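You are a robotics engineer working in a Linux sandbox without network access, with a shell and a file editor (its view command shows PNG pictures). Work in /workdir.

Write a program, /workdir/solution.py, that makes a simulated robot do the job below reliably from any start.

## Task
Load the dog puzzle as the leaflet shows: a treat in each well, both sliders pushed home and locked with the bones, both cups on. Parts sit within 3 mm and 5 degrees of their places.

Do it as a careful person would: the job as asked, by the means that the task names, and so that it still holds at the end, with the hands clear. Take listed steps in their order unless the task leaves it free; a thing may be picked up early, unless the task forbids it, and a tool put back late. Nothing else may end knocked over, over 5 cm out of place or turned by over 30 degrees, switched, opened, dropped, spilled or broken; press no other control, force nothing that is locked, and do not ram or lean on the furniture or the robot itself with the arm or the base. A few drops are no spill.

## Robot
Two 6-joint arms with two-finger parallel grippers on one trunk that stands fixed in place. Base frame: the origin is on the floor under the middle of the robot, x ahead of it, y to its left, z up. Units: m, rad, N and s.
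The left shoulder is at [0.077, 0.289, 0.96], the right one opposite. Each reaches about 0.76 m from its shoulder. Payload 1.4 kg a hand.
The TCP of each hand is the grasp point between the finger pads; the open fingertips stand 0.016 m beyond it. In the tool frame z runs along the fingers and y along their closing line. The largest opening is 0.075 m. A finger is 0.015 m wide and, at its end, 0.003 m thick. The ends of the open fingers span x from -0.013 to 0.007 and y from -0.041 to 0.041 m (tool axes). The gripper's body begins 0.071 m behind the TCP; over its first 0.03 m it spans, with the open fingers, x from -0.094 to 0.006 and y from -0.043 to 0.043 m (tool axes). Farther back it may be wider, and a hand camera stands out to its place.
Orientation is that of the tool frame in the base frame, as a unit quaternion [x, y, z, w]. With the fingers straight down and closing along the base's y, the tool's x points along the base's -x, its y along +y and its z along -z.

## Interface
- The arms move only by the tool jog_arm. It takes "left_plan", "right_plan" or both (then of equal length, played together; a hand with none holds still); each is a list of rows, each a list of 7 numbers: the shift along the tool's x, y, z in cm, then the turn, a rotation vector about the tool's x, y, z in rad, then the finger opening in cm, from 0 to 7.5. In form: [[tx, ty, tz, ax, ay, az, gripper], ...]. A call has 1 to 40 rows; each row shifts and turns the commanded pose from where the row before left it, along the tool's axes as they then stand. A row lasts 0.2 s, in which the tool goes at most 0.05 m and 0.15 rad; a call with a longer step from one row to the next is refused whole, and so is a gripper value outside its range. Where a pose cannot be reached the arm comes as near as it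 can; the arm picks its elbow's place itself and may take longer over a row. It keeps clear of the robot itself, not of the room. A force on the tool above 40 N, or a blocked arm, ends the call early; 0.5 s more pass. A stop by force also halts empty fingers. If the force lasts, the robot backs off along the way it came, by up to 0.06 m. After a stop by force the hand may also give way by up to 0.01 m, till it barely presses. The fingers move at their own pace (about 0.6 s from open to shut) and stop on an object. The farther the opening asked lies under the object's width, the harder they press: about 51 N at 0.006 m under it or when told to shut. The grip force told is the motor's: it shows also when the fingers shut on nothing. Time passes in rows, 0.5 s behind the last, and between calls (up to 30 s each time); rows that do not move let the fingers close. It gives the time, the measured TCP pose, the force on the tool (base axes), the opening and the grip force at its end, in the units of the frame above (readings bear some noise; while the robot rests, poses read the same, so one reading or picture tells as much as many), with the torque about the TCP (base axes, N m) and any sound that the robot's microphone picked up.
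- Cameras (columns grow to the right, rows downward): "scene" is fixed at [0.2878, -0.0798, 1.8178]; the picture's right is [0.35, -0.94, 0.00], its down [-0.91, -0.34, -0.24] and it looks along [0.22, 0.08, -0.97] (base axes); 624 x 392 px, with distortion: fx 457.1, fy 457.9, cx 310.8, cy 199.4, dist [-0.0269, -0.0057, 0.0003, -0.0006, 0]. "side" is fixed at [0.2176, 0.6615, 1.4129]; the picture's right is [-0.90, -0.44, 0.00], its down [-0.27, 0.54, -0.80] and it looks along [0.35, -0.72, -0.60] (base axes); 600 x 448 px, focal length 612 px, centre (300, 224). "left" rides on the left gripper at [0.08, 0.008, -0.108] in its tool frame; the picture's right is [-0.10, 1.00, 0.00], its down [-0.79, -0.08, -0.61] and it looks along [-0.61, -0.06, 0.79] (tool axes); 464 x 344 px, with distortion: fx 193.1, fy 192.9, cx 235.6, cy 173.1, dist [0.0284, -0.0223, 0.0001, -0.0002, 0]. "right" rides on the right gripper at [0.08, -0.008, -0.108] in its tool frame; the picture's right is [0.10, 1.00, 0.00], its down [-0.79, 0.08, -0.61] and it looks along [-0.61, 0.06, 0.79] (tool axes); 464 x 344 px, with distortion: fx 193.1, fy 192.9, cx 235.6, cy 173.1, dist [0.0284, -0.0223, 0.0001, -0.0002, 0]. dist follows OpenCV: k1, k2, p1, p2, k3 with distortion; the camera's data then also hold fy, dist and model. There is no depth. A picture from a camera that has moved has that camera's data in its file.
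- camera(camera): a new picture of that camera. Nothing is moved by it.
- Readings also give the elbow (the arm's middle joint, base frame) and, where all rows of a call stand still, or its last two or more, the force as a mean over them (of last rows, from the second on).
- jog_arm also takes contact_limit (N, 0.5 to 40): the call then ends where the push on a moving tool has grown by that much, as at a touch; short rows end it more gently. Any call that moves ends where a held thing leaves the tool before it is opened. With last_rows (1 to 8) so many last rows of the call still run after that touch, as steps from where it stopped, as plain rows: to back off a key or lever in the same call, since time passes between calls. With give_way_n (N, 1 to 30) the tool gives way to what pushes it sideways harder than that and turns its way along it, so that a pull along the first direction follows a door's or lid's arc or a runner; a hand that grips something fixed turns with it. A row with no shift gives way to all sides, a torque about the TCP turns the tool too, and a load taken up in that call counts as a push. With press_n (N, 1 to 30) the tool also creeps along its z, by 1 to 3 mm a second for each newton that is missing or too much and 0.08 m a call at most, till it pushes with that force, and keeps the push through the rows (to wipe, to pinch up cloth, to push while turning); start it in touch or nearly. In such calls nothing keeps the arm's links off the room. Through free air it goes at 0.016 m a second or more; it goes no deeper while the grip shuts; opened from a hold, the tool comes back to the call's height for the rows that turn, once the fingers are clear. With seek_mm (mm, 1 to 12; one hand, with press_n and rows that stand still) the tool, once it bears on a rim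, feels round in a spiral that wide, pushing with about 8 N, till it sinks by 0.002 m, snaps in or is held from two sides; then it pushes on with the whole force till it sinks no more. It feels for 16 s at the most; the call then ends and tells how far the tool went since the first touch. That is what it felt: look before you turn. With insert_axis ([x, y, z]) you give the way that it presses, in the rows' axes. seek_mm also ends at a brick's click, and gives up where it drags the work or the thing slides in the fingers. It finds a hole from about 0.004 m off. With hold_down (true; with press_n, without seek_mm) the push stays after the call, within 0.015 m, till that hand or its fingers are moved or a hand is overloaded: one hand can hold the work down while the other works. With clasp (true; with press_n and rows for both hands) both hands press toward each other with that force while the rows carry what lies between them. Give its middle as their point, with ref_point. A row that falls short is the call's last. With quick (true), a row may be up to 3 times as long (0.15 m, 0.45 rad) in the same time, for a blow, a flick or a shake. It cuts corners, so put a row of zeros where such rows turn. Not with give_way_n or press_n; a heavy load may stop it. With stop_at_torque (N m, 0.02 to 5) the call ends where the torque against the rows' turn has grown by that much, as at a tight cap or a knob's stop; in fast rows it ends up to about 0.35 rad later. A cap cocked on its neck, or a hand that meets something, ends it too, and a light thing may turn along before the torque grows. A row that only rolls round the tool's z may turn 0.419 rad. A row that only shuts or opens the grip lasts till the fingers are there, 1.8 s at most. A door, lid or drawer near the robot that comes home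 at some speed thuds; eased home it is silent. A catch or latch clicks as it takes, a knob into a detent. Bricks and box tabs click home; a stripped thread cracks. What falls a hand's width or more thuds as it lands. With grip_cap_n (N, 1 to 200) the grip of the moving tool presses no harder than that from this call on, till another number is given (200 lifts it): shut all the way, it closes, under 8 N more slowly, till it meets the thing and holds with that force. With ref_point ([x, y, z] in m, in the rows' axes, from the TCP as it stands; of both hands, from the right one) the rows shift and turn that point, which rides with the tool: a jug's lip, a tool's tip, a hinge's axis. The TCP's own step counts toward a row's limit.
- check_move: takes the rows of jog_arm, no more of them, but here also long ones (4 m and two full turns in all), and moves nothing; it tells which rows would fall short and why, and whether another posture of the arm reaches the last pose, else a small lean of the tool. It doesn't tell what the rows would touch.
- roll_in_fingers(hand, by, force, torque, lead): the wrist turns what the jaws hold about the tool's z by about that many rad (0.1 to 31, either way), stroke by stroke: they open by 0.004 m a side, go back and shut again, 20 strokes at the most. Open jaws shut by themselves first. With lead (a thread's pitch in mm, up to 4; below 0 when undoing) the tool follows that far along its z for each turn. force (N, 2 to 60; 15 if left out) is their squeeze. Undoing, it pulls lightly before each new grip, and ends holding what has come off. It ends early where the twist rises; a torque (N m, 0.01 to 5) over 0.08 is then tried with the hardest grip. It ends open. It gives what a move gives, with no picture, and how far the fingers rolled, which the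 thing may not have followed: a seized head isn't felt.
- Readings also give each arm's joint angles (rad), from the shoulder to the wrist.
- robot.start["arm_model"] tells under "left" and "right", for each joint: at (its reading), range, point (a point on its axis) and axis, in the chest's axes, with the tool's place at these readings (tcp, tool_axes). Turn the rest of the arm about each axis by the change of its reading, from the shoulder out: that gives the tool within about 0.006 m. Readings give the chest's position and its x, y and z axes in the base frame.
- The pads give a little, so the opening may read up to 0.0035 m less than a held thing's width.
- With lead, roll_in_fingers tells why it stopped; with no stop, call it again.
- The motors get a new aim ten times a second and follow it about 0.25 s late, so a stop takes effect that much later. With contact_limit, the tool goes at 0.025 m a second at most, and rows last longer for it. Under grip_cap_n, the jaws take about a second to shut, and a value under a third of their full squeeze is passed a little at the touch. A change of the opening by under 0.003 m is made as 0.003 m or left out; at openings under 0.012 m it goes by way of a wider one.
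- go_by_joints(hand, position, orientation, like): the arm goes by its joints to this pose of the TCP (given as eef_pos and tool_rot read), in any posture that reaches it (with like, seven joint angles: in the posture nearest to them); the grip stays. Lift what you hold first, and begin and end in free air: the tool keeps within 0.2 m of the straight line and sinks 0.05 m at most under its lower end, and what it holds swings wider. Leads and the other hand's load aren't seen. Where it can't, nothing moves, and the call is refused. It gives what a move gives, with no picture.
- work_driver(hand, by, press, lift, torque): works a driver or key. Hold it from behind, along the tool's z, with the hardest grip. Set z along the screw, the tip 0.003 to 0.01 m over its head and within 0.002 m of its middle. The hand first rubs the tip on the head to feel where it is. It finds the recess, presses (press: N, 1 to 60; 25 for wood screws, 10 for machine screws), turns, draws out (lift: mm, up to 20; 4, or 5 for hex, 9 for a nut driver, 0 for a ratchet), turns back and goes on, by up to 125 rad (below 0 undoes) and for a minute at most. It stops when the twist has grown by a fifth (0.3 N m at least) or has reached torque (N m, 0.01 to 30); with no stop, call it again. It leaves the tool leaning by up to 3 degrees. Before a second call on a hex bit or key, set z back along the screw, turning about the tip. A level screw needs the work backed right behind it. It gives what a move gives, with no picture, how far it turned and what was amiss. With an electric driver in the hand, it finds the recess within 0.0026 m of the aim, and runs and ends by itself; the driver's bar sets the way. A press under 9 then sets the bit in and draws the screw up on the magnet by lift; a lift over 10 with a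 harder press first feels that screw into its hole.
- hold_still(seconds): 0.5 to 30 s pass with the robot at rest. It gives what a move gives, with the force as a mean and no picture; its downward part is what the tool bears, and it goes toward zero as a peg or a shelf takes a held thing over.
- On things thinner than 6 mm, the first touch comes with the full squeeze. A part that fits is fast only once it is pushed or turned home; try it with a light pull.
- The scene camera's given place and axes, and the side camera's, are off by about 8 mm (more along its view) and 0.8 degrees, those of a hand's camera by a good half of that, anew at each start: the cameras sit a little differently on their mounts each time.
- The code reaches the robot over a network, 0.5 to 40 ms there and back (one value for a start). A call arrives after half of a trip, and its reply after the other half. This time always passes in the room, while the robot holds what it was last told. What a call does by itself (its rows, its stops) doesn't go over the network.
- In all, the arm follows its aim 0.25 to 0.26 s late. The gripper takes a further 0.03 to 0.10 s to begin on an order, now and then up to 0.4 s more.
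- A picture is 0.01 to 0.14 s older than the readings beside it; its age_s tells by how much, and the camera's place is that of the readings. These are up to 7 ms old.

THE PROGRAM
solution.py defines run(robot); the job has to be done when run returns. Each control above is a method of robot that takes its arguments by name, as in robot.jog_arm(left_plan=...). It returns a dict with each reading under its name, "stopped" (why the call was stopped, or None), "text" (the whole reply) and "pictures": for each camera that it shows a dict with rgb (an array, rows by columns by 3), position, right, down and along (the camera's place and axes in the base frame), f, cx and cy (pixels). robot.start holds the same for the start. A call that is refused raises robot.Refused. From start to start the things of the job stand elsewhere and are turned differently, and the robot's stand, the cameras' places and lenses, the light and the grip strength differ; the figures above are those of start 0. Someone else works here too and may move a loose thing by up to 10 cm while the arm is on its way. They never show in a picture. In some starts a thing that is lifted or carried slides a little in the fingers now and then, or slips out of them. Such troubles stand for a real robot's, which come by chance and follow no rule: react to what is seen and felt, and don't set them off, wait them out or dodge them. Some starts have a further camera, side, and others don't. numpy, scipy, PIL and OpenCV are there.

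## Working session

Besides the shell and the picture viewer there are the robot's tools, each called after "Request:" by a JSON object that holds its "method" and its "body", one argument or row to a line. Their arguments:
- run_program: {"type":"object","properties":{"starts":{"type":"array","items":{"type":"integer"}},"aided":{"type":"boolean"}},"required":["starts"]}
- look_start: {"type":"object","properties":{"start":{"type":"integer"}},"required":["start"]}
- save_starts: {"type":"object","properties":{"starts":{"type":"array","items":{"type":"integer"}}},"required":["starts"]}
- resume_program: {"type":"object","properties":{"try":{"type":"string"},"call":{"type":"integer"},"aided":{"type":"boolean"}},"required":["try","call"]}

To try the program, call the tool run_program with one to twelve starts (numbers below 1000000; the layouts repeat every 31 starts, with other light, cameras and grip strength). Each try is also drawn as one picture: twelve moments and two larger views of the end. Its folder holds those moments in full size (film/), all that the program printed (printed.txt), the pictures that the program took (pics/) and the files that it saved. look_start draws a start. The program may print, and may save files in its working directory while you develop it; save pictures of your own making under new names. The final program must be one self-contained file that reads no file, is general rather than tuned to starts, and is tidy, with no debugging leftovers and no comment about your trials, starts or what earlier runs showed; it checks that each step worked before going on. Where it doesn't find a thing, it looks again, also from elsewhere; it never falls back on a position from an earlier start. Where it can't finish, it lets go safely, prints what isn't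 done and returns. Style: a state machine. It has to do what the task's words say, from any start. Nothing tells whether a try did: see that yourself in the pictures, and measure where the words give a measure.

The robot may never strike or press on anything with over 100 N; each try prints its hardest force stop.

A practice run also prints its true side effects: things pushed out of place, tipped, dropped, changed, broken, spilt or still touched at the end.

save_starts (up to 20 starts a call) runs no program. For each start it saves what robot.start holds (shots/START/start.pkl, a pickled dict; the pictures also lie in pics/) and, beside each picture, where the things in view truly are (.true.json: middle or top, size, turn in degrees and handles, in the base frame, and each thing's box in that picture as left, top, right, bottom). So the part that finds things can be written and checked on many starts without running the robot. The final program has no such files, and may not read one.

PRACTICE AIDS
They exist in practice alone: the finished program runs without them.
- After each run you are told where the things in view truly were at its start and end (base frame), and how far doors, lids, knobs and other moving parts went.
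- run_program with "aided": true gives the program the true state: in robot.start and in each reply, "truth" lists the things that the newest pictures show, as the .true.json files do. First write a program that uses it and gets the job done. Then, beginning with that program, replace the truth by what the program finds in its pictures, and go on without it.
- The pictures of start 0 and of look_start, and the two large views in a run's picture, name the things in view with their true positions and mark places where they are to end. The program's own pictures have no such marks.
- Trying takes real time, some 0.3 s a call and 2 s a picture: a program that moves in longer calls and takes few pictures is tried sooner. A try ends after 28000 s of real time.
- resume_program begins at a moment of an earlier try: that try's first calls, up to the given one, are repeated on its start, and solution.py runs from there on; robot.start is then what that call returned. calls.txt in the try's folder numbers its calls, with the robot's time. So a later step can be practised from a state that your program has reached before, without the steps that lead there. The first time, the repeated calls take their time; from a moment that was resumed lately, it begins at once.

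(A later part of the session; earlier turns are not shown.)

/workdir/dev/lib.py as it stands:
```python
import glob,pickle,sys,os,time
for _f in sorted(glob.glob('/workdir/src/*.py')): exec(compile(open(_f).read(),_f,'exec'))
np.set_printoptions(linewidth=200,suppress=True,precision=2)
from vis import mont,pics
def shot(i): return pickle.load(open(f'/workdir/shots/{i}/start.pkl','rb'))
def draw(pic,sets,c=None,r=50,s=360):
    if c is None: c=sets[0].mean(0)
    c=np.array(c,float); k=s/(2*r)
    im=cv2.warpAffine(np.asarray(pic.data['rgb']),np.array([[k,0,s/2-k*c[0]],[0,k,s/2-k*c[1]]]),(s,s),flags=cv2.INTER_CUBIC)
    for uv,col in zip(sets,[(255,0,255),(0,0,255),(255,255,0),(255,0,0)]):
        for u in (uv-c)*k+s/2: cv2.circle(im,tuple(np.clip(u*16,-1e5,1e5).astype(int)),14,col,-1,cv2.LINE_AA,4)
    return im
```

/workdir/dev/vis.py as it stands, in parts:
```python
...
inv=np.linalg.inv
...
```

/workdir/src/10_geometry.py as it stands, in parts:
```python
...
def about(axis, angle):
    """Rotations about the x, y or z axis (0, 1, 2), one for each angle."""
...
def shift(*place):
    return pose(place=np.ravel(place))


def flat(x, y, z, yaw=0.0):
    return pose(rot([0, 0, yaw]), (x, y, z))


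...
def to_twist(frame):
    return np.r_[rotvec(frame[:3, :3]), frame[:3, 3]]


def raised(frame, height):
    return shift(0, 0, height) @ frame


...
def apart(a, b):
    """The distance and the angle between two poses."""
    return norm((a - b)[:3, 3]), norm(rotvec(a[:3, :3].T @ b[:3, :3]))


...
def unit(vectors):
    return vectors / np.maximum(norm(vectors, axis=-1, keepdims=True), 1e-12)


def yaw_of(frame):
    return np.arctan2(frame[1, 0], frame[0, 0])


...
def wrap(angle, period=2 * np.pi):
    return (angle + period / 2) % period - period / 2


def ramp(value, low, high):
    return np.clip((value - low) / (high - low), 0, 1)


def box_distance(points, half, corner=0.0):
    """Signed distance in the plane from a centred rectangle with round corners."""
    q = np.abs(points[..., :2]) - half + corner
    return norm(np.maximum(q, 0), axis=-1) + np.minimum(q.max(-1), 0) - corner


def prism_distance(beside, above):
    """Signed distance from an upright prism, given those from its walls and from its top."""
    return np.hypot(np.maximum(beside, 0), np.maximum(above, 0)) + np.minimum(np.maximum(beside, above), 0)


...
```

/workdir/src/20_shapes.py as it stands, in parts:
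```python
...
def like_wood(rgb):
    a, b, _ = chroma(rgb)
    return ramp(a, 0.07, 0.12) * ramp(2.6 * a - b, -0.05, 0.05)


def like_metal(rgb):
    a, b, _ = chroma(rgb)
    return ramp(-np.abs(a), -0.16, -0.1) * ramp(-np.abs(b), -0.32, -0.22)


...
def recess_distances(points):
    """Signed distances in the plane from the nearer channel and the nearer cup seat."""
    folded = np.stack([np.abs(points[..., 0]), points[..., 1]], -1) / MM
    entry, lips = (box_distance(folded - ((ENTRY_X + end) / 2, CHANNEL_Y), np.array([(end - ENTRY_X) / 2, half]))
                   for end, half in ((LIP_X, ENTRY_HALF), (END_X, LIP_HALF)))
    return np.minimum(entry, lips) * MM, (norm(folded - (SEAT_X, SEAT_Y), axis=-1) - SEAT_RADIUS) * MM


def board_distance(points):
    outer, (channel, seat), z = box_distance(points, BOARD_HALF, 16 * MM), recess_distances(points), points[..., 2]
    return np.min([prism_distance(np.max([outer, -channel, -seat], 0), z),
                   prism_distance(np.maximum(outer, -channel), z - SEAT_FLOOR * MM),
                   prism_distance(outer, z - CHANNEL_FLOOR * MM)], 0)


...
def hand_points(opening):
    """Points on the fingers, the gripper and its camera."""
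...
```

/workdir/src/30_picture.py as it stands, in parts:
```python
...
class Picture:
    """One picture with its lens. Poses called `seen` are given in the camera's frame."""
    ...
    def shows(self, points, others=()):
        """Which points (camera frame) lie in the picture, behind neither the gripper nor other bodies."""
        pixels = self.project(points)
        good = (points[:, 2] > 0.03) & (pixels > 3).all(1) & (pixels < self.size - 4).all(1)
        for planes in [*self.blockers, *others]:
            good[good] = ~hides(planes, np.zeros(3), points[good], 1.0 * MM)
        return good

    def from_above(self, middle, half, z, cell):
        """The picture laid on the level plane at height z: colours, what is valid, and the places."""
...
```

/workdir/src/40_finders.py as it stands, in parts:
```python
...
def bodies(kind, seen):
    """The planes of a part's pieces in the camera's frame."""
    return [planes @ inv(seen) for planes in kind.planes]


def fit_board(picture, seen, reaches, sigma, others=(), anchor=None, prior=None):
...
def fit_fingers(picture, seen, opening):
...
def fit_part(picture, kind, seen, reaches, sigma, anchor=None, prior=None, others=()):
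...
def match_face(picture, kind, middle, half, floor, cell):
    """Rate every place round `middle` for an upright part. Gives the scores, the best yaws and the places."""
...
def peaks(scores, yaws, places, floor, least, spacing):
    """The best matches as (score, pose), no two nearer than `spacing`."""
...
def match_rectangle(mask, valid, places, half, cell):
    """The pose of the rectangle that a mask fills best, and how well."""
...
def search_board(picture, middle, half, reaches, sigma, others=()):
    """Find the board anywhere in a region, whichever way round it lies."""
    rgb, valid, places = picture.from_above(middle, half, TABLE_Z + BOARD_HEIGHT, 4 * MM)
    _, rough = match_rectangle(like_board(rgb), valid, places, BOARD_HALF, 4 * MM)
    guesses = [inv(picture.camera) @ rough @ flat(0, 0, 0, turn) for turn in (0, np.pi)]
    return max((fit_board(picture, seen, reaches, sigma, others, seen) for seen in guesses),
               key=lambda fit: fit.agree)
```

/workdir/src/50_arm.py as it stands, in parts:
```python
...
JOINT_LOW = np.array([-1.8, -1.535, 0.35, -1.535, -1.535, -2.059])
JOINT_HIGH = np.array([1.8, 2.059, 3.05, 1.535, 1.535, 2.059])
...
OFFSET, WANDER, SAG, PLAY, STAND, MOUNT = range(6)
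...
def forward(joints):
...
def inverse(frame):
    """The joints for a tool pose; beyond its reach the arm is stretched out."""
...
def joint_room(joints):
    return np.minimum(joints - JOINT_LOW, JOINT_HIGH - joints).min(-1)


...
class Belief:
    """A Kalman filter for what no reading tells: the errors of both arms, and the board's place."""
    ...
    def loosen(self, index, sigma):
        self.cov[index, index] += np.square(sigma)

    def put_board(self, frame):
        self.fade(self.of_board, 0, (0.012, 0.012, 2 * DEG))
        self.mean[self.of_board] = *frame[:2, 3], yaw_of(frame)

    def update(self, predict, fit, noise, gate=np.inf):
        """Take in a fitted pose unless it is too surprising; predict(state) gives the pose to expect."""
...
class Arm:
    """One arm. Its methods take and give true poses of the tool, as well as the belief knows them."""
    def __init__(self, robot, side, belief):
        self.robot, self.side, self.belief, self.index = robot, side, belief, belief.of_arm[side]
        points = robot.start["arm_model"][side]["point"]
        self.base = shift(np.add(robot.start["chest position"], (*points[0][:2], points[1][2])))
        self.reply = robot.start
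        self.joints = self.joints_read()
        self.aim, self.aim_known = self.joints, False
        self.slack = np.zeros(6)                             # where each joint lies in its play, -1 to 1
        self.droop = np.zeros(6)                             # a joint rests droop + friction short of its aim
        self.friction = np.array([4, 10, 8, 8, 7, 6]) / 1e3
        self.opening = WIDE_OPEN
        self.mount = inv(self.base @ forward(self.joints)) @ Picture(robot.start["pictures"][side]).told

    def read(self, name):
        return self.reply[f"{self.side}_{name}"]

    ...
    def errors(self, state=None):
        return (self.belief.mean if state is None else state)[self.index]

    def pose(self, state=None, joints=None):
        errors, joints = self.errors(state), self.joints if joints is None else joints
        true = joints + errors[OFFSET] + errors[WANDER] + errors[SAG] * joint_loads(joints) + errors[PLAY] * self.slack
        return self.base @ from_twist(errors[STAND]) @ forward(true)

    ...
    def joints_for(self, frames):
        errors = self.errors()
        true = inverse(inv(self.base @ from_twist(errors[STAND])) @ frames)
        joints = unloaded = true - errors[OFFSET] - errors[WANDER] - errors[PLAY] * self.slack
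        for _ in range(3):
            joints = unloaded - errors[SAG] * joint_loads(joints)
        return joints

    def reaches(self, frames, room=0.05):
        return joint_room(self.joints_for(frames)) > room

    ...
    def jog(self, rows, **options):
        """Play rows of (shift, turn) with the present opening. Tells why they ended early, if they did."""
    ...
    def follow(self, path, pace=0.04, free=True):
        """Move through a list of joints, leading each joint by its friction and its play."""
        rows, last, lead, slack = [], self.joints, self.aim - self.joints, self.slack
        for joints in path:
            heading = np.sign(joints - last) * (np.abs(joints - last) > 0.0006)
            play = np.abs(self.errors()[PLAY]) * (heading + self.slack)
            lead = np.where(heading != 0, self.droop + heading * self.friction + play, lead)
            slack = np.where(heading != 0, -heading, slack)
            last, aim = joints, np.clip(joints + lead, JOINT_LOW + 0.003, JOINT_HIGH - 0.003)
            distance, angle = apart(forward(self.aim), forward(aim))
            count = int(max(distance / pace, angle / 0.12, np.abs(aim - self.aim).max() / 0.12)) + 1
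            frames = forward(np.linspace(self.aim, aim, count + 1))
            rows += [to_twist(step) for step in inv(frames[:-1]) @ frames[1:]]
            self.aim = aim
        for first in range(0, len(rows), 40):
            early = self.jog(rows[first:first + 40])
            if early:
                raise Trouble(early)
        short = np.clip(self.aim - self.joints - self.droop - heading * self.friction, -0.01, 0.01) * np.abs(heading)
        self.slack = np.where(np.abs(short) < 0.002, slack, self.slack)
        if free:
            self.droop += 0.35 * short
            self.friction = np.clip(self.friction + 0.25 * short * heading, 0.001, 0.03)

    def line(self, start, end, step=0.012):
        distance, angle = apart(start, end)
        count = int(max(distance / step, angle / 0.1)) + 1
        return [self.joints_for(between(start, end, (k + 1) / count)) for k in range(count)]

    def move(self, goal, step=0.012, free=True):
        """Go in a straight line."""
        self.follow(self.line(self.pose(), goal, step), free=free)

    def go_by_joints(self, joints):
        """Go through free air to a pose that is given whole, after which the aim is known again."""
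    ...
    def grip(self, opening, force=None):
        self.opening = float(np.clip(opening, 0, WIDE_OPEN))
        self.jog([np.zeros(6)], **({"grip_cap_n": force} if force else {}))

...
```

```bash
cd /workdir; python3 - <<'E'
p='src/50_arm.py'; s=open(p).read()
s=s.replace('''            last, aim = joints, np.clip(joints + lead, JOINT_LOW + 0.003, JOINT_HIGH - 0.003)
''','''            last = np.where(heading != 0, joints, last)
            aim = np.clip(last + lead, JOINT_LOW + 0.003, JOINT_HIGH - 0.003)
''')
open(p,'w').write(s)
E
cat > src/60_world.py <<'E'


# ---------------------------------------------------------------- what lies where

REGION_MIDDLE, REGION_HALF = np.array([0.54, 0.04]), np.array([0.36, 0.58])
CLUTTER_CELL = 5 * MM
WELL_FLOOR, HOLE_FLOOR = -24.0, -28.0
HOME_X = END_X - 25.5


@dataclass(eq=False)
class Thing:
    kind: Kind
    pose: np.ndarray
    score: float = 1.0


@dataclass(eq=False)
class Slot:
    """A part's place. Poses are in the board's frame, and heights are those of the part's foot."""
    name: str
    kind: Kind
    entry: np.ndarray           # where the part is set down
    home: np.ndarray            # where it is to end
    rim: float                  # where it would first bear if it missed
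    part: np.ndarray = None     # where it was last seen, once it is in
    done: bool = False


def board_slots():
    """All places, in the leaflet's order."""
    rows = [("treat in channel well", TREAT, WELL_X, WELL_X, CHANNEL_Y, WELL_FLOOR, 0),
            ("treat in cup well", TREAT, SEAT_X, SEAT_X, SEAT_Y, WELL_FLOOR, 0),
            ("slider", SLIDER, (ENTRY_X + LIP_X) / 2, HOME_X, CHANNEL_Y, CHANNEL_FLOOR, 0),
            ("bone", BONE, HOLE_X, HOLE_X, CHANNEL_Y, HOLE_FLOOR, CHANNEL_FLOOR),
            ("cup", CUP, SEAT_X, SEAT_X, SEAT_Y, SEAT_FLOOR, 0)]
    return [Slot(f"{end} {name}", kind, *(flat(sign * x * MM, y * MM, z * MM) for x in (entry_x, home_x)), rim * MM)
            for name, kind, entry_x, home_x, y, z, rim in rows for sign, end in ((-1, "left"), (1, "right"))]


class World:
    def __init__(self, belief):
        self.belief = belief
        self.slots = board_slots()
        self.loose = []
        self.tray = None
        self.clutter = np.zeros((2, 2), np.float32)

    def things(self, skip=None):
        board = self.belief.board()
        placed = [Thing(slot.kind, board @ slot.part) for slot in self.slots if slot.part is not None and slot is not skip]
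        return placed + [thing for thing in self.loose if thing is not skip]

    def blockers(self, picture, skip=None):
        return [planes for thing in self.things(skip) if thing.pose[2, 3] + thing.kind.height > TABLE_Z + 25 * MM
                for planes in bodies(thing.kind, inv(picture.camera) @ thing.pose)]

    def floor_at(self, place):
        board = self.belief.board()
        local = carry(inv(board), place)
        if box_distance(local, BOARD_HALF) < 0:
            channel, seat = recess_distances(local)
            return board[2, 3] + MM * (CHANNEL_FLOOR if channel < -8 * MM else SEAT_FLOOR if seat < -8 * MM else 0)
        on_tray = self.tray is not None and box_distance(carry(inv(self.tray), place), TRAY_HALF) < 0
        return TABLE_Z + TRAY_FLOOR * on_tray

    def ceiling(self):
        """A height above the board and all parts."""
        tops = [carry(thing.pose, thing.kind.corners)[:, 2].max() for thing in self.things()]
        return max(tops + [TABLE_Z + TRAY_FLOOR + CUP.height]) + 14 * MM

    def clearance(self, points, skip=None):
        """The distance of each point from the board, the tray's rim and the parts."""
        gap = board_distance(carry(inv(self.belief.board()), points))
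        if self.tray is not None:
            beside = np.abs(box_distance(carry(inv(self.tray), points), TRAY_HALF, 15 * MM) + 3 * MM) - 3 * MM
            gap = np.minimum(gap, prism_distance(beside, points[..., 2] - TABLE_Z - TRAY_RIM))
        for thing in self.things(skip):
            near = norm(points - thing.pose[:3, 3], axis=-1) < 0.07
            local = carry(inv(thing.pose), points[near])
            for planes in thing.kind.planes:
                gap[near] = np.minimum(gap[near], (local @ planes[:, :3].T + planes[:, 3]).max(-1))
        return gap

    def clutter_height(self, points):
        cells = np.round((points[..., :2] - REGION_MIDDLE + REGION_HALF) / CLUTTER_CELL).astype(int)
        cells = np.clip(cells, 0, np.array(self.clutter.shape[::-1]) - 1)
        return self.clutter[cells[..., 1], cells[..., 0]]

    def map_table(self, picture):
        """Find the tray, and take all else that is large and not the table's wood for a heap to keep off."""
        rgb, valid, places = picture.from_above(REGION_MIDDLE, REGION_HALF, TABLE_Z + 5 * MM, CLUTTER_CELL)
        from_board = box_distance(carry(inv(self.belief.board()), places), BOARD_HALF)
        bare = like_wood(rgb) > 0.5
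        score, tray = match_rectangle(np.maximum(like_metal(rgb), 0.5 * ~bare) * (from_board > 0), valid, places,
                                      TRAY_HALF, CLUTTER_CELL)
        if score > 0.5:
            self.tray = tray
        known = from_board < 0.025
        if self.tray is not None:
            known |= box_distance(carry(inv(self.tray), places), TRAY_HALF) < 0.01
        mask = (valid & ~bare & ~known).astype(np.uint8)
        for operation, size in ((cv2.MORPH_CLOSE, 3), (cv2.MORPH_OPEN, 14)):
            mask = cv2.morphologyEx(mask, operation, cv2.getStructuringElement(cv2.MORPH_ELLIPSE, (size, size)))
        self.clutter = np.minimum(2 * CLUTTER_CELL * cv2.distanceTransform(mask, cv2.DIST_L2, 5), 0.27)

    def candidates(self, picture, middle, half, cell):
        """What looks like an upright part beside the board, without those that overlap a likelier one."""
        floor, board = TABLE_Z + TRAY_FLOOR / 2, self.belief.board()
        found = [Thing(kind, place, score) for kind in KINDS
                 for score, place in peaks(*match_face(picture, kind, middle, half, floor, cell), floor, 0.35, 1.6 * kind.radius)
                 if box_distance(carry(inv(board), place[:3, 3]), BOARD_HALF) > 5 * MM
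                 and self.clutter_height(place[:3, 3]) < 0.03]
        kept = []
        for thing in sorted(found, key=lambda thing: 0.35 * (thing.kind is TREAT) - thing.score):
            if all(apart(thing.pose, other.pose)[0] > 0.8 * (thing.kind.radius + other.kind.radius) for other in kept):
                thing.pose[2, 3] = self.floor_at(thing.pose[:3, 3])
                kept.append(thing)
        return kept

    def track(self, picture, thing, reaches=(6, 4, 3, 2)):
        """Fit a standing part anew in a hand's picture. Tells whether it is there."""
        seen = inv(picture.camera) @ thing.pose
        sigma = [0.1 * DEG, 0.1 * DEG, 10 * DEG if thing.kind.period else 1e-4, 6 * MM, 6 * MM, 0.02 * MM]
        fit = fit_part(picture, thing.kind, seen, reaches, sigma, others=self.blockers(picture, thing))
        if fit.share < 0.45 or fit.agree < 14:
            return False
        thing.pose, thing.score = picture.camera @ fit.seen, max(thing.score, 0.8)
        return True

    def scan(self, picture, middle, half):
        """Put right what is known of the loose parts round a place. Gives those that the picture shows."""
        def in_plain_view(thing):
            face = carry(inv(picture.camera) @ thing.pose, thing.kind.face[:, :3])
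            return ((np.abs(thing.pose[:2, 3] - middle) < half - thing.kind.radius).all()
                    and picture.shows(face, self.blockers(picture, thing)).mean() > 0.85)

        before = self.loose
        self.loose = self.candidates(picture, middle, (half, half), 1.25 * MM)
        self.loose = found = [thing for thing in self.loose if self.track(picture, thing)]
        unseen = [old for old in before if all(apart(old.pose, new.pose)[0] > 0.022 for new in found)]
        self.loose = found + unseen
        self.loose = found + [old for old in unseen if not in_plain_view(old)]
        return found
E
cat > src/70_plan.py <<'E'


# ---------------------------------------------------------------- choosing arm, grasp and way

YAWS = np.arange(36) * 10 * DEG
TILTS = np.arange(-7, 43, 7) * DEG
RELAY_COST = 3.0


class Hold:
    """The ways to take a kind of part: the tool in the part's frame, for every yaw and forward tilt."""

    def __init__(self, kind, tips, width, force):
        self.force = force
        matrices = about(2, YAWS)[:, None] @ about(1, -TILTS) @ DOWNWARD
        heights = (tips + 5.9 * np.cos(TILTS) + 6.7 * np.abs(np.sin(TILTS))) * MM
        self.grasps = pose(matrices, heights[:, None] * UP - matrices @ PAD)
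        self.widths = np.full(len(YAWS), width * MM)
        self.costs = np.zeros((len(YAWS), 1))
        self.turns = np.arange(0, len(YAWS), len(YAWS) // 2 if kind.period else 1)
        if kind is BONE:
            askew = np.round(np.abs(wrap(YAWS + np.pi / 2, np.pi)) / DEG)
            self.widths = 2 * (15.8 * np.abs(np.sin(YAWS)) + 5.3 * np.abs(np.cos(YAWS)) + 6.5) * MM
            self.costs = np.select([askew == 0, askew == 20, askew == 30, askew == 90], [0, 2.5, 3.5, 3], np.inf)[:, None]
        self.points = hand_points(width * MM + 16 * MM)

    def folded(self, costs):
        """The cost of each grasp when the part may be set down in any turn that looks the same."""
        return np.min([np.roll(costs, turn, 0) for turn in self.turns], 0)


HOLDS = {TREAT: Hold(TREAT, 3.0, 22.6, 12), SLIDER: Hold(SLIDER, 13.5, 16.8, 25),
         BONE: Hold(BONE, 32.0, 44.6, 20), CUP: Hold(CUP, 34.0, 18.8, 25)}


@dataclass
class Plan:
    cost: float
    arm: Arm
    thing: Thing
    grasp: np.ndarray
    width: float
    slot: Slot
    relay: np.ndarray = None    # where the part is set down first, if no one grasp serves both ends


def stance_costs(world, arm, tools, points, skip=None):
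    """How awkward each pose of the tool is: stretched, tilted or near other things."""
    lifted = tools.copy()
    lifted[..., 2, 3] = np.maximum(tools[..., 2, 3], world.ceiling()) + 0.045
    joints = arm.joints_for(tools)
    fine = (joint_room(joints) > 0.12) & arm.reaches(lifted, 0.08)
    joints, tools = joints[fine], tools[fine]
    placed = points @ tools[:, :3, :3].transpose(0, 2, 1) + tools[:, None, :3, 3]
    gap = world.clearance(placed, skip).min(-1)
    heap = world.clutter_height(placed)
    inside = ((TABLE_Z + heap + 0.02 - placed[..., 2]) * (heap > 0)).max(-1)
    costs = np.full(fine.shape, np.inf)
    costs[fine] = (0.5 * (np.arccos(np.clip(-tools[:, 2, 2], -1, 1)) / (15 * DEG)) ** 2
                   + 3 * ramp(-joints[:, 2], -0.95, -0.45) ** 2 + 0.15 * joints[:, 5] ** 2
                   + 2 * ramp(-gap, -10 * MM, -2 * MM) ** 2 + 3000 * np.maximum(2 * MM - gap, 0) + 150 * inside)
    return costs


def release_pose(slot):
    """Where the part is when the fingers let go of it, in the board's frame."""
    height = {TREAT: -1.5 * MM, BONE: slot.rim - 10 * MM}.get(slot.kind, slot.entry[2, 3])
    return raised(slot.entry, height - slot.entry[2, 3])


def free_spots(world, count=3):
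    """Free places on the table that both arms reach well."""
    xs, ys = np.meshgrid(np.arange(0.28, 0.46, 0.02), np.arange(-0.2, 0.21, 0.02))
    places = np.c_[xs.ravel(), ys.ravel(), np.full(xs.size, TABLE_Z)]
    room = box_distance(carry(inv(world.belief.board()), places), BOARD_HALF)
    if world.tray is not None:
        room = np.minimum(room, box_distance(carry(inv(world.tray), places), TRAY_HALF) + 0.02)
    for thing in world.loose:
        room = np.minimum(room, norm(places - thing.pose[:3, 3], axis=1) - thing.kind.radius)
    rating = np.minimum(room, 0.075) - 0.15 * norm(places[:, :2] - (0.36, 0), axis=1) - world.clutter_height(places)
    spots = []
    for _ in range(count):
        spots.append(flat(*places[rating.argmax()]))
        rating[norm(places - places[rating.argmax()], axis=1) < 0.07] = -np.inf
    return spots


def plans(world, arms, things, slots):
    """The best way for each arm to bring each part to each place, directly or by way of the table."""
    hold, board = HOLDS[slots[0].kind], world.belief.board()

    def costs(arm, frame, skip=None):
        return stance_costs(world, arm, frame @ hold.grasps, hold.points, skip)

    def plan(total, arm, thing, slot, relay=None):
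        yaw, tilt = np.unravel_index(total.argmin(), total.shape)
        return Plan(total.min(), arm, thing, hold.grasps[yaw, tilt], hold.widths[yaw], slot, relay)

    def travel(arm, thing):
        turn = norm((thing.pose @ hold.grasps)[..., :3, :3] - arm.pose()[:3, :3], axis=(-2, -1))
        return 0.6 * np.minimum(turn, 0.5) + 10 * min(norm((thing.pose - arm.pose())[:2, 3]), 0.06)

    picks = {(arm, thing): costs(arm, thing.pose, thing) + hold.costs + travel(arm, thing) + 8 * max(0.7 - thing.score, 0)
             for arm in arms for thing in things}
    places = {(arm, slot): hold.folded(costs(arm, board @ release_pose(slot))) + hold.costs for arm in arms for slot in slots}
    found = [plan(pick + places[arm, slot], arm, thing, slot) for (arm, thing), pick in picks.items() for slot in slots]
    if min(option.cost for option in found) < RELAY_COST + 1:
        return found
    for spot in free_spots(world):
        level = {arm: costs(arm, spot) for arm in arms}
        for turn in range(hold.turns[1]):
            there = {arm: hold.folded(np.roll(level[arm], -turn, 0)) for arm in arms}
            for slot in slots:
                onward = RELAY_COST + min((there[arm] + hold.costs + places[arm, slot]).min() for arm in arms)
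                found += [plan(pick + there[arm] + onward, arm, thing, slot, spot @ flat(0, 0, 0, YAWS[turn]))
                          for (arm, thing), pick in picks.items()]
    return found


def high_road(arm, goal, points, ceiling):
    """Joints for a way to the goal on which the given points of the tool stay above the ceiling."""
    def above(frame):
        return raised(frame, max(0, ceiling - carry(frame, points)[:, 2].min()))

    def outward_of(frame):
        return (frame - arm.base)[:3, 3] * (1, 1, 0)

    start = arm.pose()
    ends = [above(start), above(goal)]
    if norm((start - goal)[:2, 3]) > 0.1:
        radius = np.clip(min(norm(outward_of(end)) for end in ends), 0.36, 0.52)
        drawn_in = [shift(-unit(outward_of(end)) * max(0, norm(outward_of(end)) - radius)) @ end for end in ends]
        ends[1:1] = [frame for frame in drawn_in if arm.reaches(frame)]
    path = arm.line(start, ends[0], 0.02)
    corners = arm.joints_for(np.array(ends))
    for first, last in zip(corners, corners[1:]):
        for joints in np.linspace(first, last, int(np.abs(last - first).max() / 0.07) + 2)[1:]:
            path.append(arm.joints_for(above(arm.pose(joints=joints))))
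    return path + arm.line(ends[-1], goal, 0.02)
E
cat > src/80_job.py <<'E'


# ---------------------------------------------------------------- the job

LOOSE_FIT = [5 * DEG] * 3 + [20 * MM] * 3
SCENE_ERROR = [0.9 * DEG] * 3 + [9 * MM, 9 * MM, 14 * MM]
PARKED = np.array([0.55, 0.0, 1.9, 1.1, 0.0, 0.0])


class State(Enum):
    SURVEY = auto()
    CALIBRATE = auto()
    CHOOSE = auto()
    APPROACH = auto()
    GRASP = auto()
    CARRY = auto()
    INSERT = auto()
    SET_DOWN = auto()
    RELEASE = auto()
    INSPECT = auto()
    PUSH = auto()
    RECOVER = auto()
    FINISH = auto()
    DONE = auto()


class Job:
    """The state machine. Each state has a method of its name, which gives the next state."""

    def __init__(self, robot):
        self.robot = robot
        self.belief = Belief()
        self.world = World(self.belief)
        self.arms = [Arm(robot, side, self.belief) for side in ("left", "right")]
        self.arm = None             # the arm that is out over the table
        self.calibrated = False
        self.scene_camera = None
        self.plan = None
        self.held = None            # the pose of the held part in the tool's frame
        self.target = None          # where it goes: in the board's frame, or on the table for a relay
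        self.attempts = Counter()

    def run(self, state=State.SURVEY):
        while state is not State.DONE:
            try:
                state = getattr(self, state.name.lower())()
            except Trouble as trouble:
                print(f"{state.name.lower()} ended early: {trouble}")
                state = State.RECOVER

    # ------------------------------------------------------------ moving and looking

    def hanging(self):
        """Points of the hand and of what it holds, in the tool's frame."""
        points = hand_points(WIDE_OPEN)
        return points if self.held is None else np.vstack([points, carry(self.held, self.plan.thing.kind.corners)])

    def over(self, goal, extra=0.0):
        """The pose above a goal at which the hand and its load clear everything."""
        return raised(goal, self.world.ceiling() + extra - carry(goal, self.hanging())[:, 2].min())

    def travel(self, goal):
        arm = self.arm
        if not arm.aim_known:
            if self.over(arm.pose())[2, 3] > arm.pose()[2, 3]:
                arm.move(self.over(arm.pose(), 5 * MM))
            arm.go_by_joints(arm.joints)
        arm.follow(high_road(arm, goal, self.hanging(), self.world.ceiling()))

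    def park(self):
        if self.arm is not None:
            self.travel(self.arm.pose(joints=PARKED * (1 if self.arm.side == "left" else -1, 1, 1, 1, 1, 1)))
        self.arm = None

    def use(self, arm):
        if arm is not self.arm:
            self.park()
        self.arm = arm

    def look(self):
        """A picture by the working hand. Where it shows the board, it puts the belief right."""
        arm, belief = self.arm, self.belief
        picture = arm.look()
        others = self.world.blockers(picture)
        if self.held is not None:
            others += bodies(self.plan.thing.kind, inv(arm.lens()) @ self.held)

        def predict(state):
            return inv(arm.pose(state) @ arm.lens(state)) @ belief.board(state)

        def good(fit):
            return fit.agree > 90 and fit.share > 0.55

        seen = predict(belief.mean)
        picture.board = None
        if picture.shows(carry(seen, BOARD_EDGES[:, :3]), others).sum() < 150:
            return picture
        fit = fit_board(picture, seen, (6, 4, 3, 2, 2), LOOSE_FIT, others)
        if not good(fit) or fit.share < 0.7:
            wide = (18, 14, 10, 7, 5, 3, 2, 2)
            fit = max(fit, fit_board(picture, seen, wide, LOOSE_FIT, others),
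                      search_board(picture, belief.board()[:2, 3], (0.3, 0.3), wide, LOOSE_FIT, others),
                      key=lambda fit: fit.agree)
        if good(fit):
            noise = inv(fit.information + np.eye(6)) + np.diag(np.square([0.04 * DEG] * 3 + [0.1 * MM] * 3))
            if not belief.update(predict, fit, noise, 40):
                belief.put_board(picture.camera @ fit.seen)
                belief.loosen(arm.index[WANDER], 0.004)
                belief.update(predict, fit, noise)
            picture.camera = arm.pose() @ arm.lens()
            picture.board = fit
        return picture

    def measure_held(self, picture):
        """Fit the held part anew, for it may have slid in the fingers. Tells whether it is there."""
        lens, kind = self.arm.lens(), self.plan.thing.kind
        sigma = [1 * DEG, 4 * DEG, 4 * DEG if kind.period else 0.5 * DEG, 2 * MM, 0.7 * MM, 1.5 * MM]
        fit = fit_part(picture, kind, inv(lens) @ self.held, (5, 3, 2, 2), sigma, inv(lens) @ shift(PAD))
        if fit.share < 0.4:
            return False
        self.held = lens @ fit.seen
        return True

    def error_to(self, goal):
        """How far the tool is from a goal: its turn, and the shift of the fingertips."""
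        now = self.arm.pose()
        return apart(now, goal)[1], carry(goal, PAD) - carry(now, PAD)

    def tried(self, what, limit):
        self.attempts[what] += 1
        return self.attempts[what] > limit

    # ------------------------------------------------------------ the states

    def survey(self):
        if self.tried("survey", 25):
            return State.FINISH
        for arm in self.arms:
            if not self.calibrated or arm is self.arm:
                self.arm = arm
                self.park()
        picture = Picture(self.robot.camera(camera="scene")["pictures"]["scene"])
        if self.scene_camera is not None:
            picture.camera = self.scene_camera
        level = [0.2 * DEG, 0.2 * DEG, 5 * DEG, 20 * MM, 20 * MM, 0.2 * MM if self.scene_camera is not None else 10 * MM]
        fit = search_board(picture, REGION_MIDDLE, REGION_HALF, (6, 4, 3, 2), level)
        if fit.agree < 150:
            return State.SURVEY
        board = picture.camera @ fit.seen
        if not self.calibrated:
            self.belief.put_board(board)
            return State.CALIBRATE
        if self.scene_camera is None:
            board = self.belief.board()
            fit = fit_board(picture, fit.seen, (3, 2, 2), SCENE_ERROR, anchor=np.eye(4), prior=inv(picture.told) @ board)
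            picture.camera = self.scene_camera = board @ inv(fit.seen)
        elif apart(board, self.belief.board())[0] > 4 * MM or apart(board, self.belief.board())[1] > 2 * DEG:
            self.belief.put_board(board)
        self.world.map_table(picture)
        self.world.loose = self.world.candidates(picture, REGION_MIDDLE, REGION_HALF, 1.6 * MM)
        return State.CHOOSE

    def calibrate(self):
        """Each hand looks at the board from several sides, which shows how its readings are off."""
        for arm in reversed(self.arms):
            self.use(arm)
            for roll, tilt, sway, height in ((0, 15, 0, 0.15), (70, 5, 8, 0.11), (0, 30, -10, 0.10), (-70, 5, -8, 0.11), (0, 0, 10, 0.09)):
                middle = self.belief.board()[:3, 3]
                out = (middle - arm.base[:3, 3]) * (1, 1, 0)
                matrix = (about(2, np.arctan2(out[1], out[0])) @ about(1, -tilt * DEG) @ about(0, sway * DEG)
                          @ about(2, roll * DEG) @ DOWNWARD)
                views = [pose(matrix, middle + height * UP - 0.03 * matrix[:, 0] - back * unit(out)) for back in np.arange(0, 0.5, 0.02)]
                view = next((view for view in views if arm.reaches(view, 0.2) and view[0, 3] < 0.55), None)
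                if view is None:
                    continue
                self.travel(view)
                picture = self.look()
                fingers = fit_fingers(picture, inv(arm.lens()), arm.read("opening"))
                if fingers.share > 0.6:
                    self.belief.update(lambda state: inv(arm.lens(state)), fingers,
                                       np.diag(np.square([1, 1, 1, 1.5 * MM, 0.5 * MM, 1.5 * MM])), 40)
        self.park()
        self.calibrated = True
        return State.SURVEY

    def choose(self):
        todo = [slot for slot in self.world.slots if not slot.done]
        if not todo:
            return State.FINISH
        slots = [slot for slot in todo if slot.kind is todo[0].kind]
        things = [thing for thing in self.world.loose if thing.kind is slots[0].kind]
        if self.tried(("choose", len(todo)), 14):
            return State.FINISH
        if not things:
            return State.SURVEY
        self.plan = min(plans(self.world, self.arms, things, slots), key=lambda plan: plan.cost)
        return State.APPROACH if np.isfinite(self.plan.cost) else State.SURVEY

    def approach(self):
        """Go over the part and see that it is where it was, and what stands round it."""
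        plan = self.plan
        self.use(plan.arm)
        self.arm.opening = plan.width + 16 * MM
        hover = self.over(plan.thing.pose @ plan.grasp, 10 * MM)
        self.travel(hover)
        found = self.world.scan(self.look(), plan.thing.pose[:2, 3], 0.09)
        same = [thing for thing in found if thing.kind is plan.thing.kind and apart(thing.pose, plan.thing.pose)[0] < 0.03]
        if not same:
            return State.SURVEY
        slots = [slot for slot in self.world.slots if not slot.done and slot.kind is plan.thing.kind]
        self.plan = plan = min(plans(self.world, [self.arm] + [arm for arm in self.arms if arm is not self.arm], same, slots),
                               key=lambda plan: plan.cost)
        if not np.isfinite(plan.cost):
            return State.SURVEY
        distance, angle = apart(hover, self.over(plan.thing.pose @ plan.grasp, 10 * MM))
        if plan.arm is self.arm and distance < 0.025 and angle < 25 * DEG:
            return State.GRASP
        return State.FINISH if self.tried("approach", 40) else State.APPROACH

    def grasp(self):
        arm, plan, thing = self.arm, self.plan, self.plan.thing
        arm.opening = plan.width + 16 * MM
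        goal = thing.pose @ plan.grasp
        arm.follow(arm.line(arm.pose(), raised(goal, 0.025)) + arm.line(raised(goal, 0.025), raised(goal, 1.5 * MM), 0.006))
        for _ in range(4):
            if not self.world.track(self.look(), thing):
                return State.SURVEY
            goal = thing.pose @ plan.grasp
            angle, miss = self.error_to(goal)
            if angle < 2 * DEG and norm(miss[:2]) < 1.5 * MM and abs(miss[2]) < 1.2 * MM:
                break
            arm.move(goal)
            angle, miss = self.error_to(goal)
            if angle < 2 * DEG and norm(miss[:2]) < 1.5 * MM and abs(miss[2]) < 1.2 * MM:
                break
        arm.grip(0, HOLDS[thing.kind].force)
        if arm.read("opening") < 8 * MM:
            arm.grip(plan.width + 16 * MM)
            return State.SURVEY
        self.world.track(self.look(), thing)
        self.held = inv(arm.pose()) @ thing.pose
        self.world.loose.remove(thing)
        return State.CARRY

    def destination(self):
        return self.target if self.plan.relay is not None else self.belief.board() @ self.target

    def carry(self):
        plan, hold = self.plan, HOLDS[self.plan.thing.kind]
        targets = (release_pose(plan.slot) if plan.relay is None else plan.relay) @ pose(about(2, YAWS[hold.turns]))
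        frames = targets if plan.relay is not None else self.belief.board() @ targets
        costs = stance_costs(self.world, self.arm, frames @ inv(self.held), hold.points)
        self.target = targets[costs.argmin()]
        self.travel(self.over(self.destination() @ inv(self.held)))
        picture = self.look()
        if not self.measure_held(picture):
            print("held part not seen")
        return State.INSERT if plan.relay is None else State.SET_DOWN

    def set_down(self):
        goal = self.destination() @ inv(self.held)
        self.arm.follow(self.arm.line(self.arm.pose(), raised(goal, 0.01)) + self.arm.line(raised(goal, 0.01), raised(goal, -1 * MM), 0.004), free=False)
        return State.RELEASE

    def part_on_board(self):
        return inv(self.belief.board()) @ self.arm.pose() @ self.held

    def insert(self):
        arm, slot = self.arm, self.plan.slot
        ready = raised(self.target, slot.rim + 4 * MM - self.target[2, 3])
        if slot.kind is TREAT:
            ready = self.target
        for _ in range(4):
            arm.move(self.belief.board() @ ready @ inv(self.held), 0.008)
            picture = self.look()
            self.measure_held(picture)
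            off = to_twist(inv(ready) @ self.part_on_board())
            print("ready", off[:3] / DEG, off[3:] / MM)
            if norm(off[3:5]) < (1.5 if slot.kind is TREAT else 0.7) * MM and norm(off[:3]) < 1 * DEG:
                break
        if slot.kind is not TREAT:
            arm.move(self.belief.board() @ self.target @ inv(self.held), 0.003, free=False)
            for _ in range(3):
                self.measure_held(self.look())
                off = to_twist(inv(self.target) @ self.part_on_board())
                print("down", off[:3] / DEG, off[3:] / MM, arm.read("force"))
                if off[5] < 3 * MM:
                    break
                print(arm.jog([np.zeros(6)] * 3, press_n=6, seek_mm=4, insert_axis=(-arm.pose()[2, :3]).tolist()), arm.reply["text"][-400:])
        return State.RELEASE

    def release(self):
        arm, plan = self.arm, self.plan
        arm.grip(arm.read("opening") + (6 if plan.thing.kind is BONE else 9) * MM)
        plan.thing.pose, self.held = arm.pose() @ self.held, None
        self.travel(self.over(arm.pose(), 15 * MM))
        if plan.relay is None:
            return State.INSPECT
        plan.thing.pose = flat(*plan.thing.pose[:2, 3], TABLE_Z, yaw_of(plan.thing.pose))
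        self.world.loose.append(plan.thing)
        return State.CHOOSE

    def measure_placed(self, picture, slot, guess):
        seen = inv(picture.camera) @ self.belief.board() @ guess
        sigma = [3 * DEG, 3 * DEG, 5 * DEG if slot.kind.period else 1e-4, 4 * MM, 4 * MM, 2 * MM]
        fit = fit_part(picture, slot.kind, seen, (6, 4, 3, 2), sigma, others=self.world.blockers(picture, slot))
        part = inv(self.belief.board()) @ picture.camera @ fit.seen
        off = to_twist(inv(guess) @ part)
        print("placed", slot.name, fit.agree, round(fit.share, 2), off[:3] / DEG, off[3:] / MM)
        return part

    def inspect(self):
        slot = self.plan.slot
        slot.part = self.measure_placed(self.look(), slot, slot.entry)
        if slot.kind is SLIDER:
            return State.PUSH
        slot.done = True
        return State.CHOOSE

    def push(self):
        """Slide the slider home with one finger behind its knob."""
        slot, hold, board = self.plan.slot, HOLDS[SLIDER], self.belief.board()
        way = unit((slot.home - slot.entry)[:3, 3])
        askew = np.abs(wrap(YAWS + np.pi / 2, np.pi))[:, None]
        costs = [sum(stance_costs(self.world, arm, board @ end @ hold.grasps, hold.points, slot) for end in (slot.entry, slot.home))
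                 + np.where(askew < 35 * DEG, (askew / (15 * DEG)) ** 2, np.inf) + 2 * (arm is not self.arm) for arm in self.arms]
        index, yaw, tilt = np.unravel_index(np.argmin(costs), np.shape(costs))
        self.use(self.arms[index])
        arm, grasp = self.arm, hold.grasps[yaw, tilt]
        arm.opening = hold.widths[yaw] + 14 * MM
        start = flat(*slot.part[:2, 3], slot.entry[2, 3]) @ grasp
        self.travel(self.over(board @ start))
        self.look()
        arm.move(self.belief.board() @ start)
        closing = grasp[:3, 1] * np.sign(grasp[:3, 1] @ way)
        end = shift(closing * 7 * MM) @ slot.home @ grasp
        for extra in (0, 1.5, 3):
            arm.move(self.belief.board() @ shift(way * extra * MM) @ end, 0.006, free=False)
            slot.part = self.measure_placed(self.look(), slot, slot.home)
            print(arm.read("force"))
            if (slot.home - slot.part)[:3, 3] @ way < 0.8 * MM:
                break
        arm.move(self.belief.board() @ slot.home @ grasp)
        slot.done = True
        return State.CHOOSE

    def recover(self):
        if self.tried("recover", 8):
            return State.DONE
        if self.held is not None and self.arm.read("opening") > 8 * MM:
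            return State.CARRY
        self.held = None
        self.arm.grip(WIDE_OPEN)
        return State.SURVEY

    def finish(self):
        self.park()
        missing = [slot.name for slot in self.world.slots if not slot.done]
        print("Not done: " + ", ".join(missing) if missing else "The puzzle is loaded.")
        return State.DONE


def run(robot):
    Job(robot).run()
E
cat > dev/devtail.py <<'E'


# ======== DEV ONLY
import pickle as _pk, time as _time, traceback as _tb, builtins as _bi, io as _io
np.set_printoptions(linewidth=200, suppress=True, precision=1)
_LOG = dict(calls=[], fits=[], states=[], text=[])
_ECHO = False
def print(*a):
    s = ' '.join(str(x) for x in a); _LOG['text'].append(s)
    if _ECHO: _bi.print(s)
class _Rec:
    def __init__(s, r): s.r = r; s.start = r.start; s.Refused = r.Refused; s.npic = 0; s.clock = 0
    def __getattr__(s, name):
        f = getattr(s.r, name)
        def g(**k):
            o = f(**k); d = dict(o); d.pop('text', None) if 'press_n' not in k and not o.get('stopped') else None
            s.clock = o.get('clock', s.clock)
            if d.get('pictures'):
                s.npic += 1
                d['pictures'] = {n: {**p, 'rgb': cv2.imencode('.webp', np.asarray(p['rgb']), [cv2.IMWRITE_WEBP_QUALITY, 101])[1] if _KEEP else None} for n, p in d['pictures'].items()}
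            _LOG['calls'].append((name, k, d))
            if o.get('stopped'): print('  !! stopped', o['stopped'])
            return o
        return g
_KEEP = True
def _snap(job):
    r = job.robot; job.robot = None
    for a in job.arms: a.robot = None; a.reply = {k: v for k, v in a.reply.items() if k not in ('pictures', 'truth', 'text')}
    f = _io.BytesIO(); P = _pk.Pickler(f); G = {id(globals()[n]): n for n in ('TREAT','SLIDER','BONE','CUP','Job','Arm','Belief','World','Thing','Slot','Plan')}
    try: return _flatten(job, {})
    finally:
        job.robot = r
        for a in job.arms: a.robot = r
def _flatten(o, memo):
    if isinstance(o, Kind): return ('K', o.name)
    if isinstance(o, (Job, Arm, Belief, World, Thing, Slot, Plan)):
        if id(o) in memo: return ('R', id(o))
        memo[id(o)] = 1
        return ('O', type(o).__name__, id(o), {k: _flatten(v, memo) for k, v in vars(o).items()})
    if isinstance(o, list): return ('L', [_flatten(v, memo) for v in o])
    if isinstance(o, Counter): return ('V', Counter({k: v for k, v in o.items() if isinstance(k, (str, tuple))}))
    if isinstance(o, np.ndarray): return ('V', o.astype(np.float16) if o.size > 10000 else o.astype(np.float32) if o.size > 5000 else o.copy())
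    return ('V', o)
def _restore(t, memo):
    if t[0] == 'K': return next(k for k in KINDS if k.name == t[1])
    if t[0] == 'R': return memo[t[1]]
    if t[0] == 'L': return [_restore(v, memo) for v in t[1]]
    if t[0] == 'V': return t[1].astype(float) if isinstance(t[1], np.ndarray) and t[1].dtype.kind == 'f' else t[1]
    o = memo[t[2]] = object.__new__(globals()[t[1]])
    for k, v in t[3].items(): setattr(o, k, _restore(v, memo))
    return o
def _wrap_state(name):
    f = getattr(Job, name)
    def g(s):
        import zlib
        _LOG['states'].append((len(_LOG['calls']), name, zlib.compress(_pk.dumps(_snap(s)), 1)))
        print(f'[{len(_LOG["states"])-1}] call {len(_LOG["calls"])} t={s.robot.clock:.0f} {name.upper()}')
        o = f(s)
        if name in ('choose', 'approach') and s.plan is not None and o in (State.APPROACH, State.GRASP):
            p = s.plan; T = p.thing.pose @ p.grasp
            print(f'    plan {p.cost:.1f} {p.arm.side} {p.thing.kind.name} {p.thing.pose[:3,3]*1000} tilt {np.degrees(np.arccos(min(1,-T[2,2]))):.0f} yaw {np.degrees(yaw_of(T))%360-180:.0f} w {p.width*1000:.0f} -> {p.slot.name}', '' if p.relay is None else f'relay {p.relay[:2,3]*1000}')
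        if name == 'survey' and o is State.CHOOSE:
            print('    board', s.belief.board()[:2, 3] * 1000, round(yaw_of(s.belief.board()) / DEG, 1), 'tray', None if s.world.tray is None else s.world.tray[:2, 3] * 1000, ' '.join(f'{t.kind.name[0]}({t.pose[0,3]*1000:.0f},{t.pose[1,3]*1000:.0f}){t.score:.2f}' for t in s.world.loose))
        return o
    setattr(Job, name, g)
for _s in State:
    if _s is not State.DONE: _wrap_state(_s.name.lower())
def _wrap_fit(name):
    f = globals()[name]
    def g(picture, *a, **k):
        o = f(picture, *a, **k); kind = a[0].name if isinstance(a[0], Kind) else name[4:]
        _LOG['fits'].append((len(_LOG['calls']) - 1, kind, a[1] if isinstance(a[0], Kind) else a[0], o.seen, o.agree, o.share, picture.camera))
        return o
    globals()[name] = g
for _n in ('fit_board', 'fit_part', 'fit_fingers'): _wrap_fit(_n)
_look = Job.look
def _look2(s):
    A = s.arm; before = (A.pose() @ A.lens(), s.belief.board()); p = _look(s)
    if p.board is not None:
        d = to_twist(inv(inv(before[1]) @ before[0]) @ inv(s.belief.board()) @ p.camera)
        print(f'    pic {len(_LOG["calls"])-1} board {p.board.agree} {p.board.share:.2f} jump {norm(d[:3])/DEG:.2f}deg {norm(d[3:])/MM:.1f}mm' + (f' BOARD MOVED {apart(before[1], s.belief.board())[0]/MM:.0f}' if apart(before[1], s.belief.board())[0] > .003 else ''))
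    else: print(f'    pic {len(_LOG["calls"])-1} no board')
    return p
Job.look = _look2
_follow = Arm.follow
def _follow2(s, path, *a, **k):
    goal = s.pose(joints=path[-1]); _follow(s, path, *a, **k); d = s.pose()
    print(f'    move {s.side[0]} to {goal[:3,3]*1000} err {(d-goal)[:3,3]*1000} {apart(d,goal)[1]/DEG:.2f}deg F {s.read("force")} op {s.read("opening")*1000:.1f}')
Arm.follow = _follow2
_RESUME = None
def run(robot):
    t0 = _time.process_time(); r = _Rec(robot)
    _LOG['start'] = {**robot.start, 'pictures': {n: {**p, 'rgb': np.asarray(p['rgb'])[::8, ::8].copy()} for n, p in robot.start.get('pictures', {}).items()}}
    try:
        if _RESUME:
            import zlib, base64
            job = _restore(_pk.loads(zlib.decompress(base64.b64decode(_RESUME[1]))), {}); job.robot = r
            for a in job.arms: a.robot = r
            job.run(State[_RESUME[0].upper()])
        else:
            job = Job(r); job.run()
        for a in job.arms: print(a.side, (a.errors() * 1000).round(1).tolist(), a.droop * 1000, a.friction * 1000)
    except Exception:
        print(_tb.format_exc())
    finally:
        print(f'END cpu {_time.process_time()-t0:.0f}s clock {r.clock} calls {len(_LOG["calls"])} pics {r.npic}')
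        if not _ECHO:
            open('log.txt', 'w').write('\n'.join(_LOG['text'])); _pk.dump(_LOG, open('log.pkl', 'wb'))
            _bi.print('\n'.join(t for t in _LOG['text'] if t.startswith(('END', 'Not', 'The', 'Trace')) or 'early' in t)[-900:])
E
cat > build.sh <<'E'
#!/bin/sh
# build.sh [dev]
cd /workdir
cat src/*.py > solution.py
[ "$1" = dev ] && cat dev/devtail.py >> solution.py
python3 -m py_compile solution.py; rm -rf __pycache__; wc -l solution.py
E
chmod +x build.sh; ./build.sh dev
cd dev; python3 - <<'E'
from lib import *
a=forward(PARKED); print(a[:3,3]+(.06,.3,.96),a[:3,2])
u=np.random.rand(5,6)+[0,0,.5,0,0,0]; print(abs(inverse(forward(u))-u).max(), hand_points(.03).shape)
print(len(cv2.imencode('.webp',shot(0)['pictures']['left']['rgb'],[cv2.IMWRITE_WEBP_QUALITY,101])[1]))
E
```

```text
1592 solution.py
[0.28 0.44 0.96] [ 0.12  0.07 -0.99]
6.661338147750939e-16 (504, 3)
161822
```

Request:
{"method": "run_program", "body": {
  "starts": [8],
  "aided": true
}}

```text
start 8: the program ran to its end; ended at 606 s after 186 calls; force stops 0; side effects: none; picture: runs/006_start8/film.png
truly, at the start (base frame, m): dog puzzle board middle [0.473, 0.136, 0.757], turned -88.0 degrees; liver treat middle [0.431, -0.102, 0.75], turned -90.0 degrees; liver treat middle [0.431, -0.154, 0.75], turned -90.0 degrees; liver treat middle [0.431, -0.206, 0.75], turned -90.0 degrees; liver treat middle [0.307, -0.093, 0.746], turned -87.0 degrees; puzzle slider middle [0.499, -0.112, 0.757], turned -90.0 degrees; puzzle cup middle [0.571, -0.12, 0.766], turned -90.0 degrees; locking bone middle [0.487, -0.18, 0.765], turned -90.0 degrees; puzzle slider middle [0.499, -0.248, 0.757], turned -90.0 degrees; puzzle cup middle [0.562, -0.249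, 0.766], turned 5.0 degrees; locking bone middle [0.643, -0.158, 0.761], turned 111.0 degrees; puzzle parts tray middle [0.505, -0.18, 0.746], turned -90.0 degrees
truly, at the end (base frame, m): dog puzzle board middle [0.473, 0.136, 0.757], turned -88.0 degrees; liver treat middle [0.431, -0.102, 0.75], turned -90.0 degrees; liver treat middle [0.429, 0.046, 0.766], turned 21.0 degrees; liver treat middle [0.431, -0.206, 0.75], turned -90.0 degrees; liver treat middle [0.511, 0.251, 0.755], turned -25.0 degrees; puzzle slider middle [0.499, -0.112, 0.757], turned -90.0 degrees; puzzle cup middle [0.571, -0.12, 0.766], turned -90.0 degrees; locking bone middle [0.487, -0.18, 0.765], turned -90.0 degrees; puzzle slider middle [0.499, -0.248, 0.757], turned -90.0 degrees; puzzle cup middle [0.562, -0.249, 0.766], turned 5.0 degrees; locking bone middle [0.643, -0.158, 0.761], turned 111.0 degrees; small yellow t-shirt middle [0.562, 0.491, 0.774], its own corners (two of the hem, then the upper outer ends) [[0.562, 0.422, 0.742], [0.562, 0.479, 0.741], [0.656, 0.52, 0.741], [0.48, 0.432, 0.745]], the middle of its top edge [0.567, 0.582, 0.741], 21% lying open; puzzle parts tray middle [0.505, -0.18, 0.746], turned -90.0 degrees
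Not done: right treat in channel well, left treat in cup well, left slider, right slider, left bone, right bone, left cup, right cup
END cpu 89s clock 605.6 calls 186 pics 83
```

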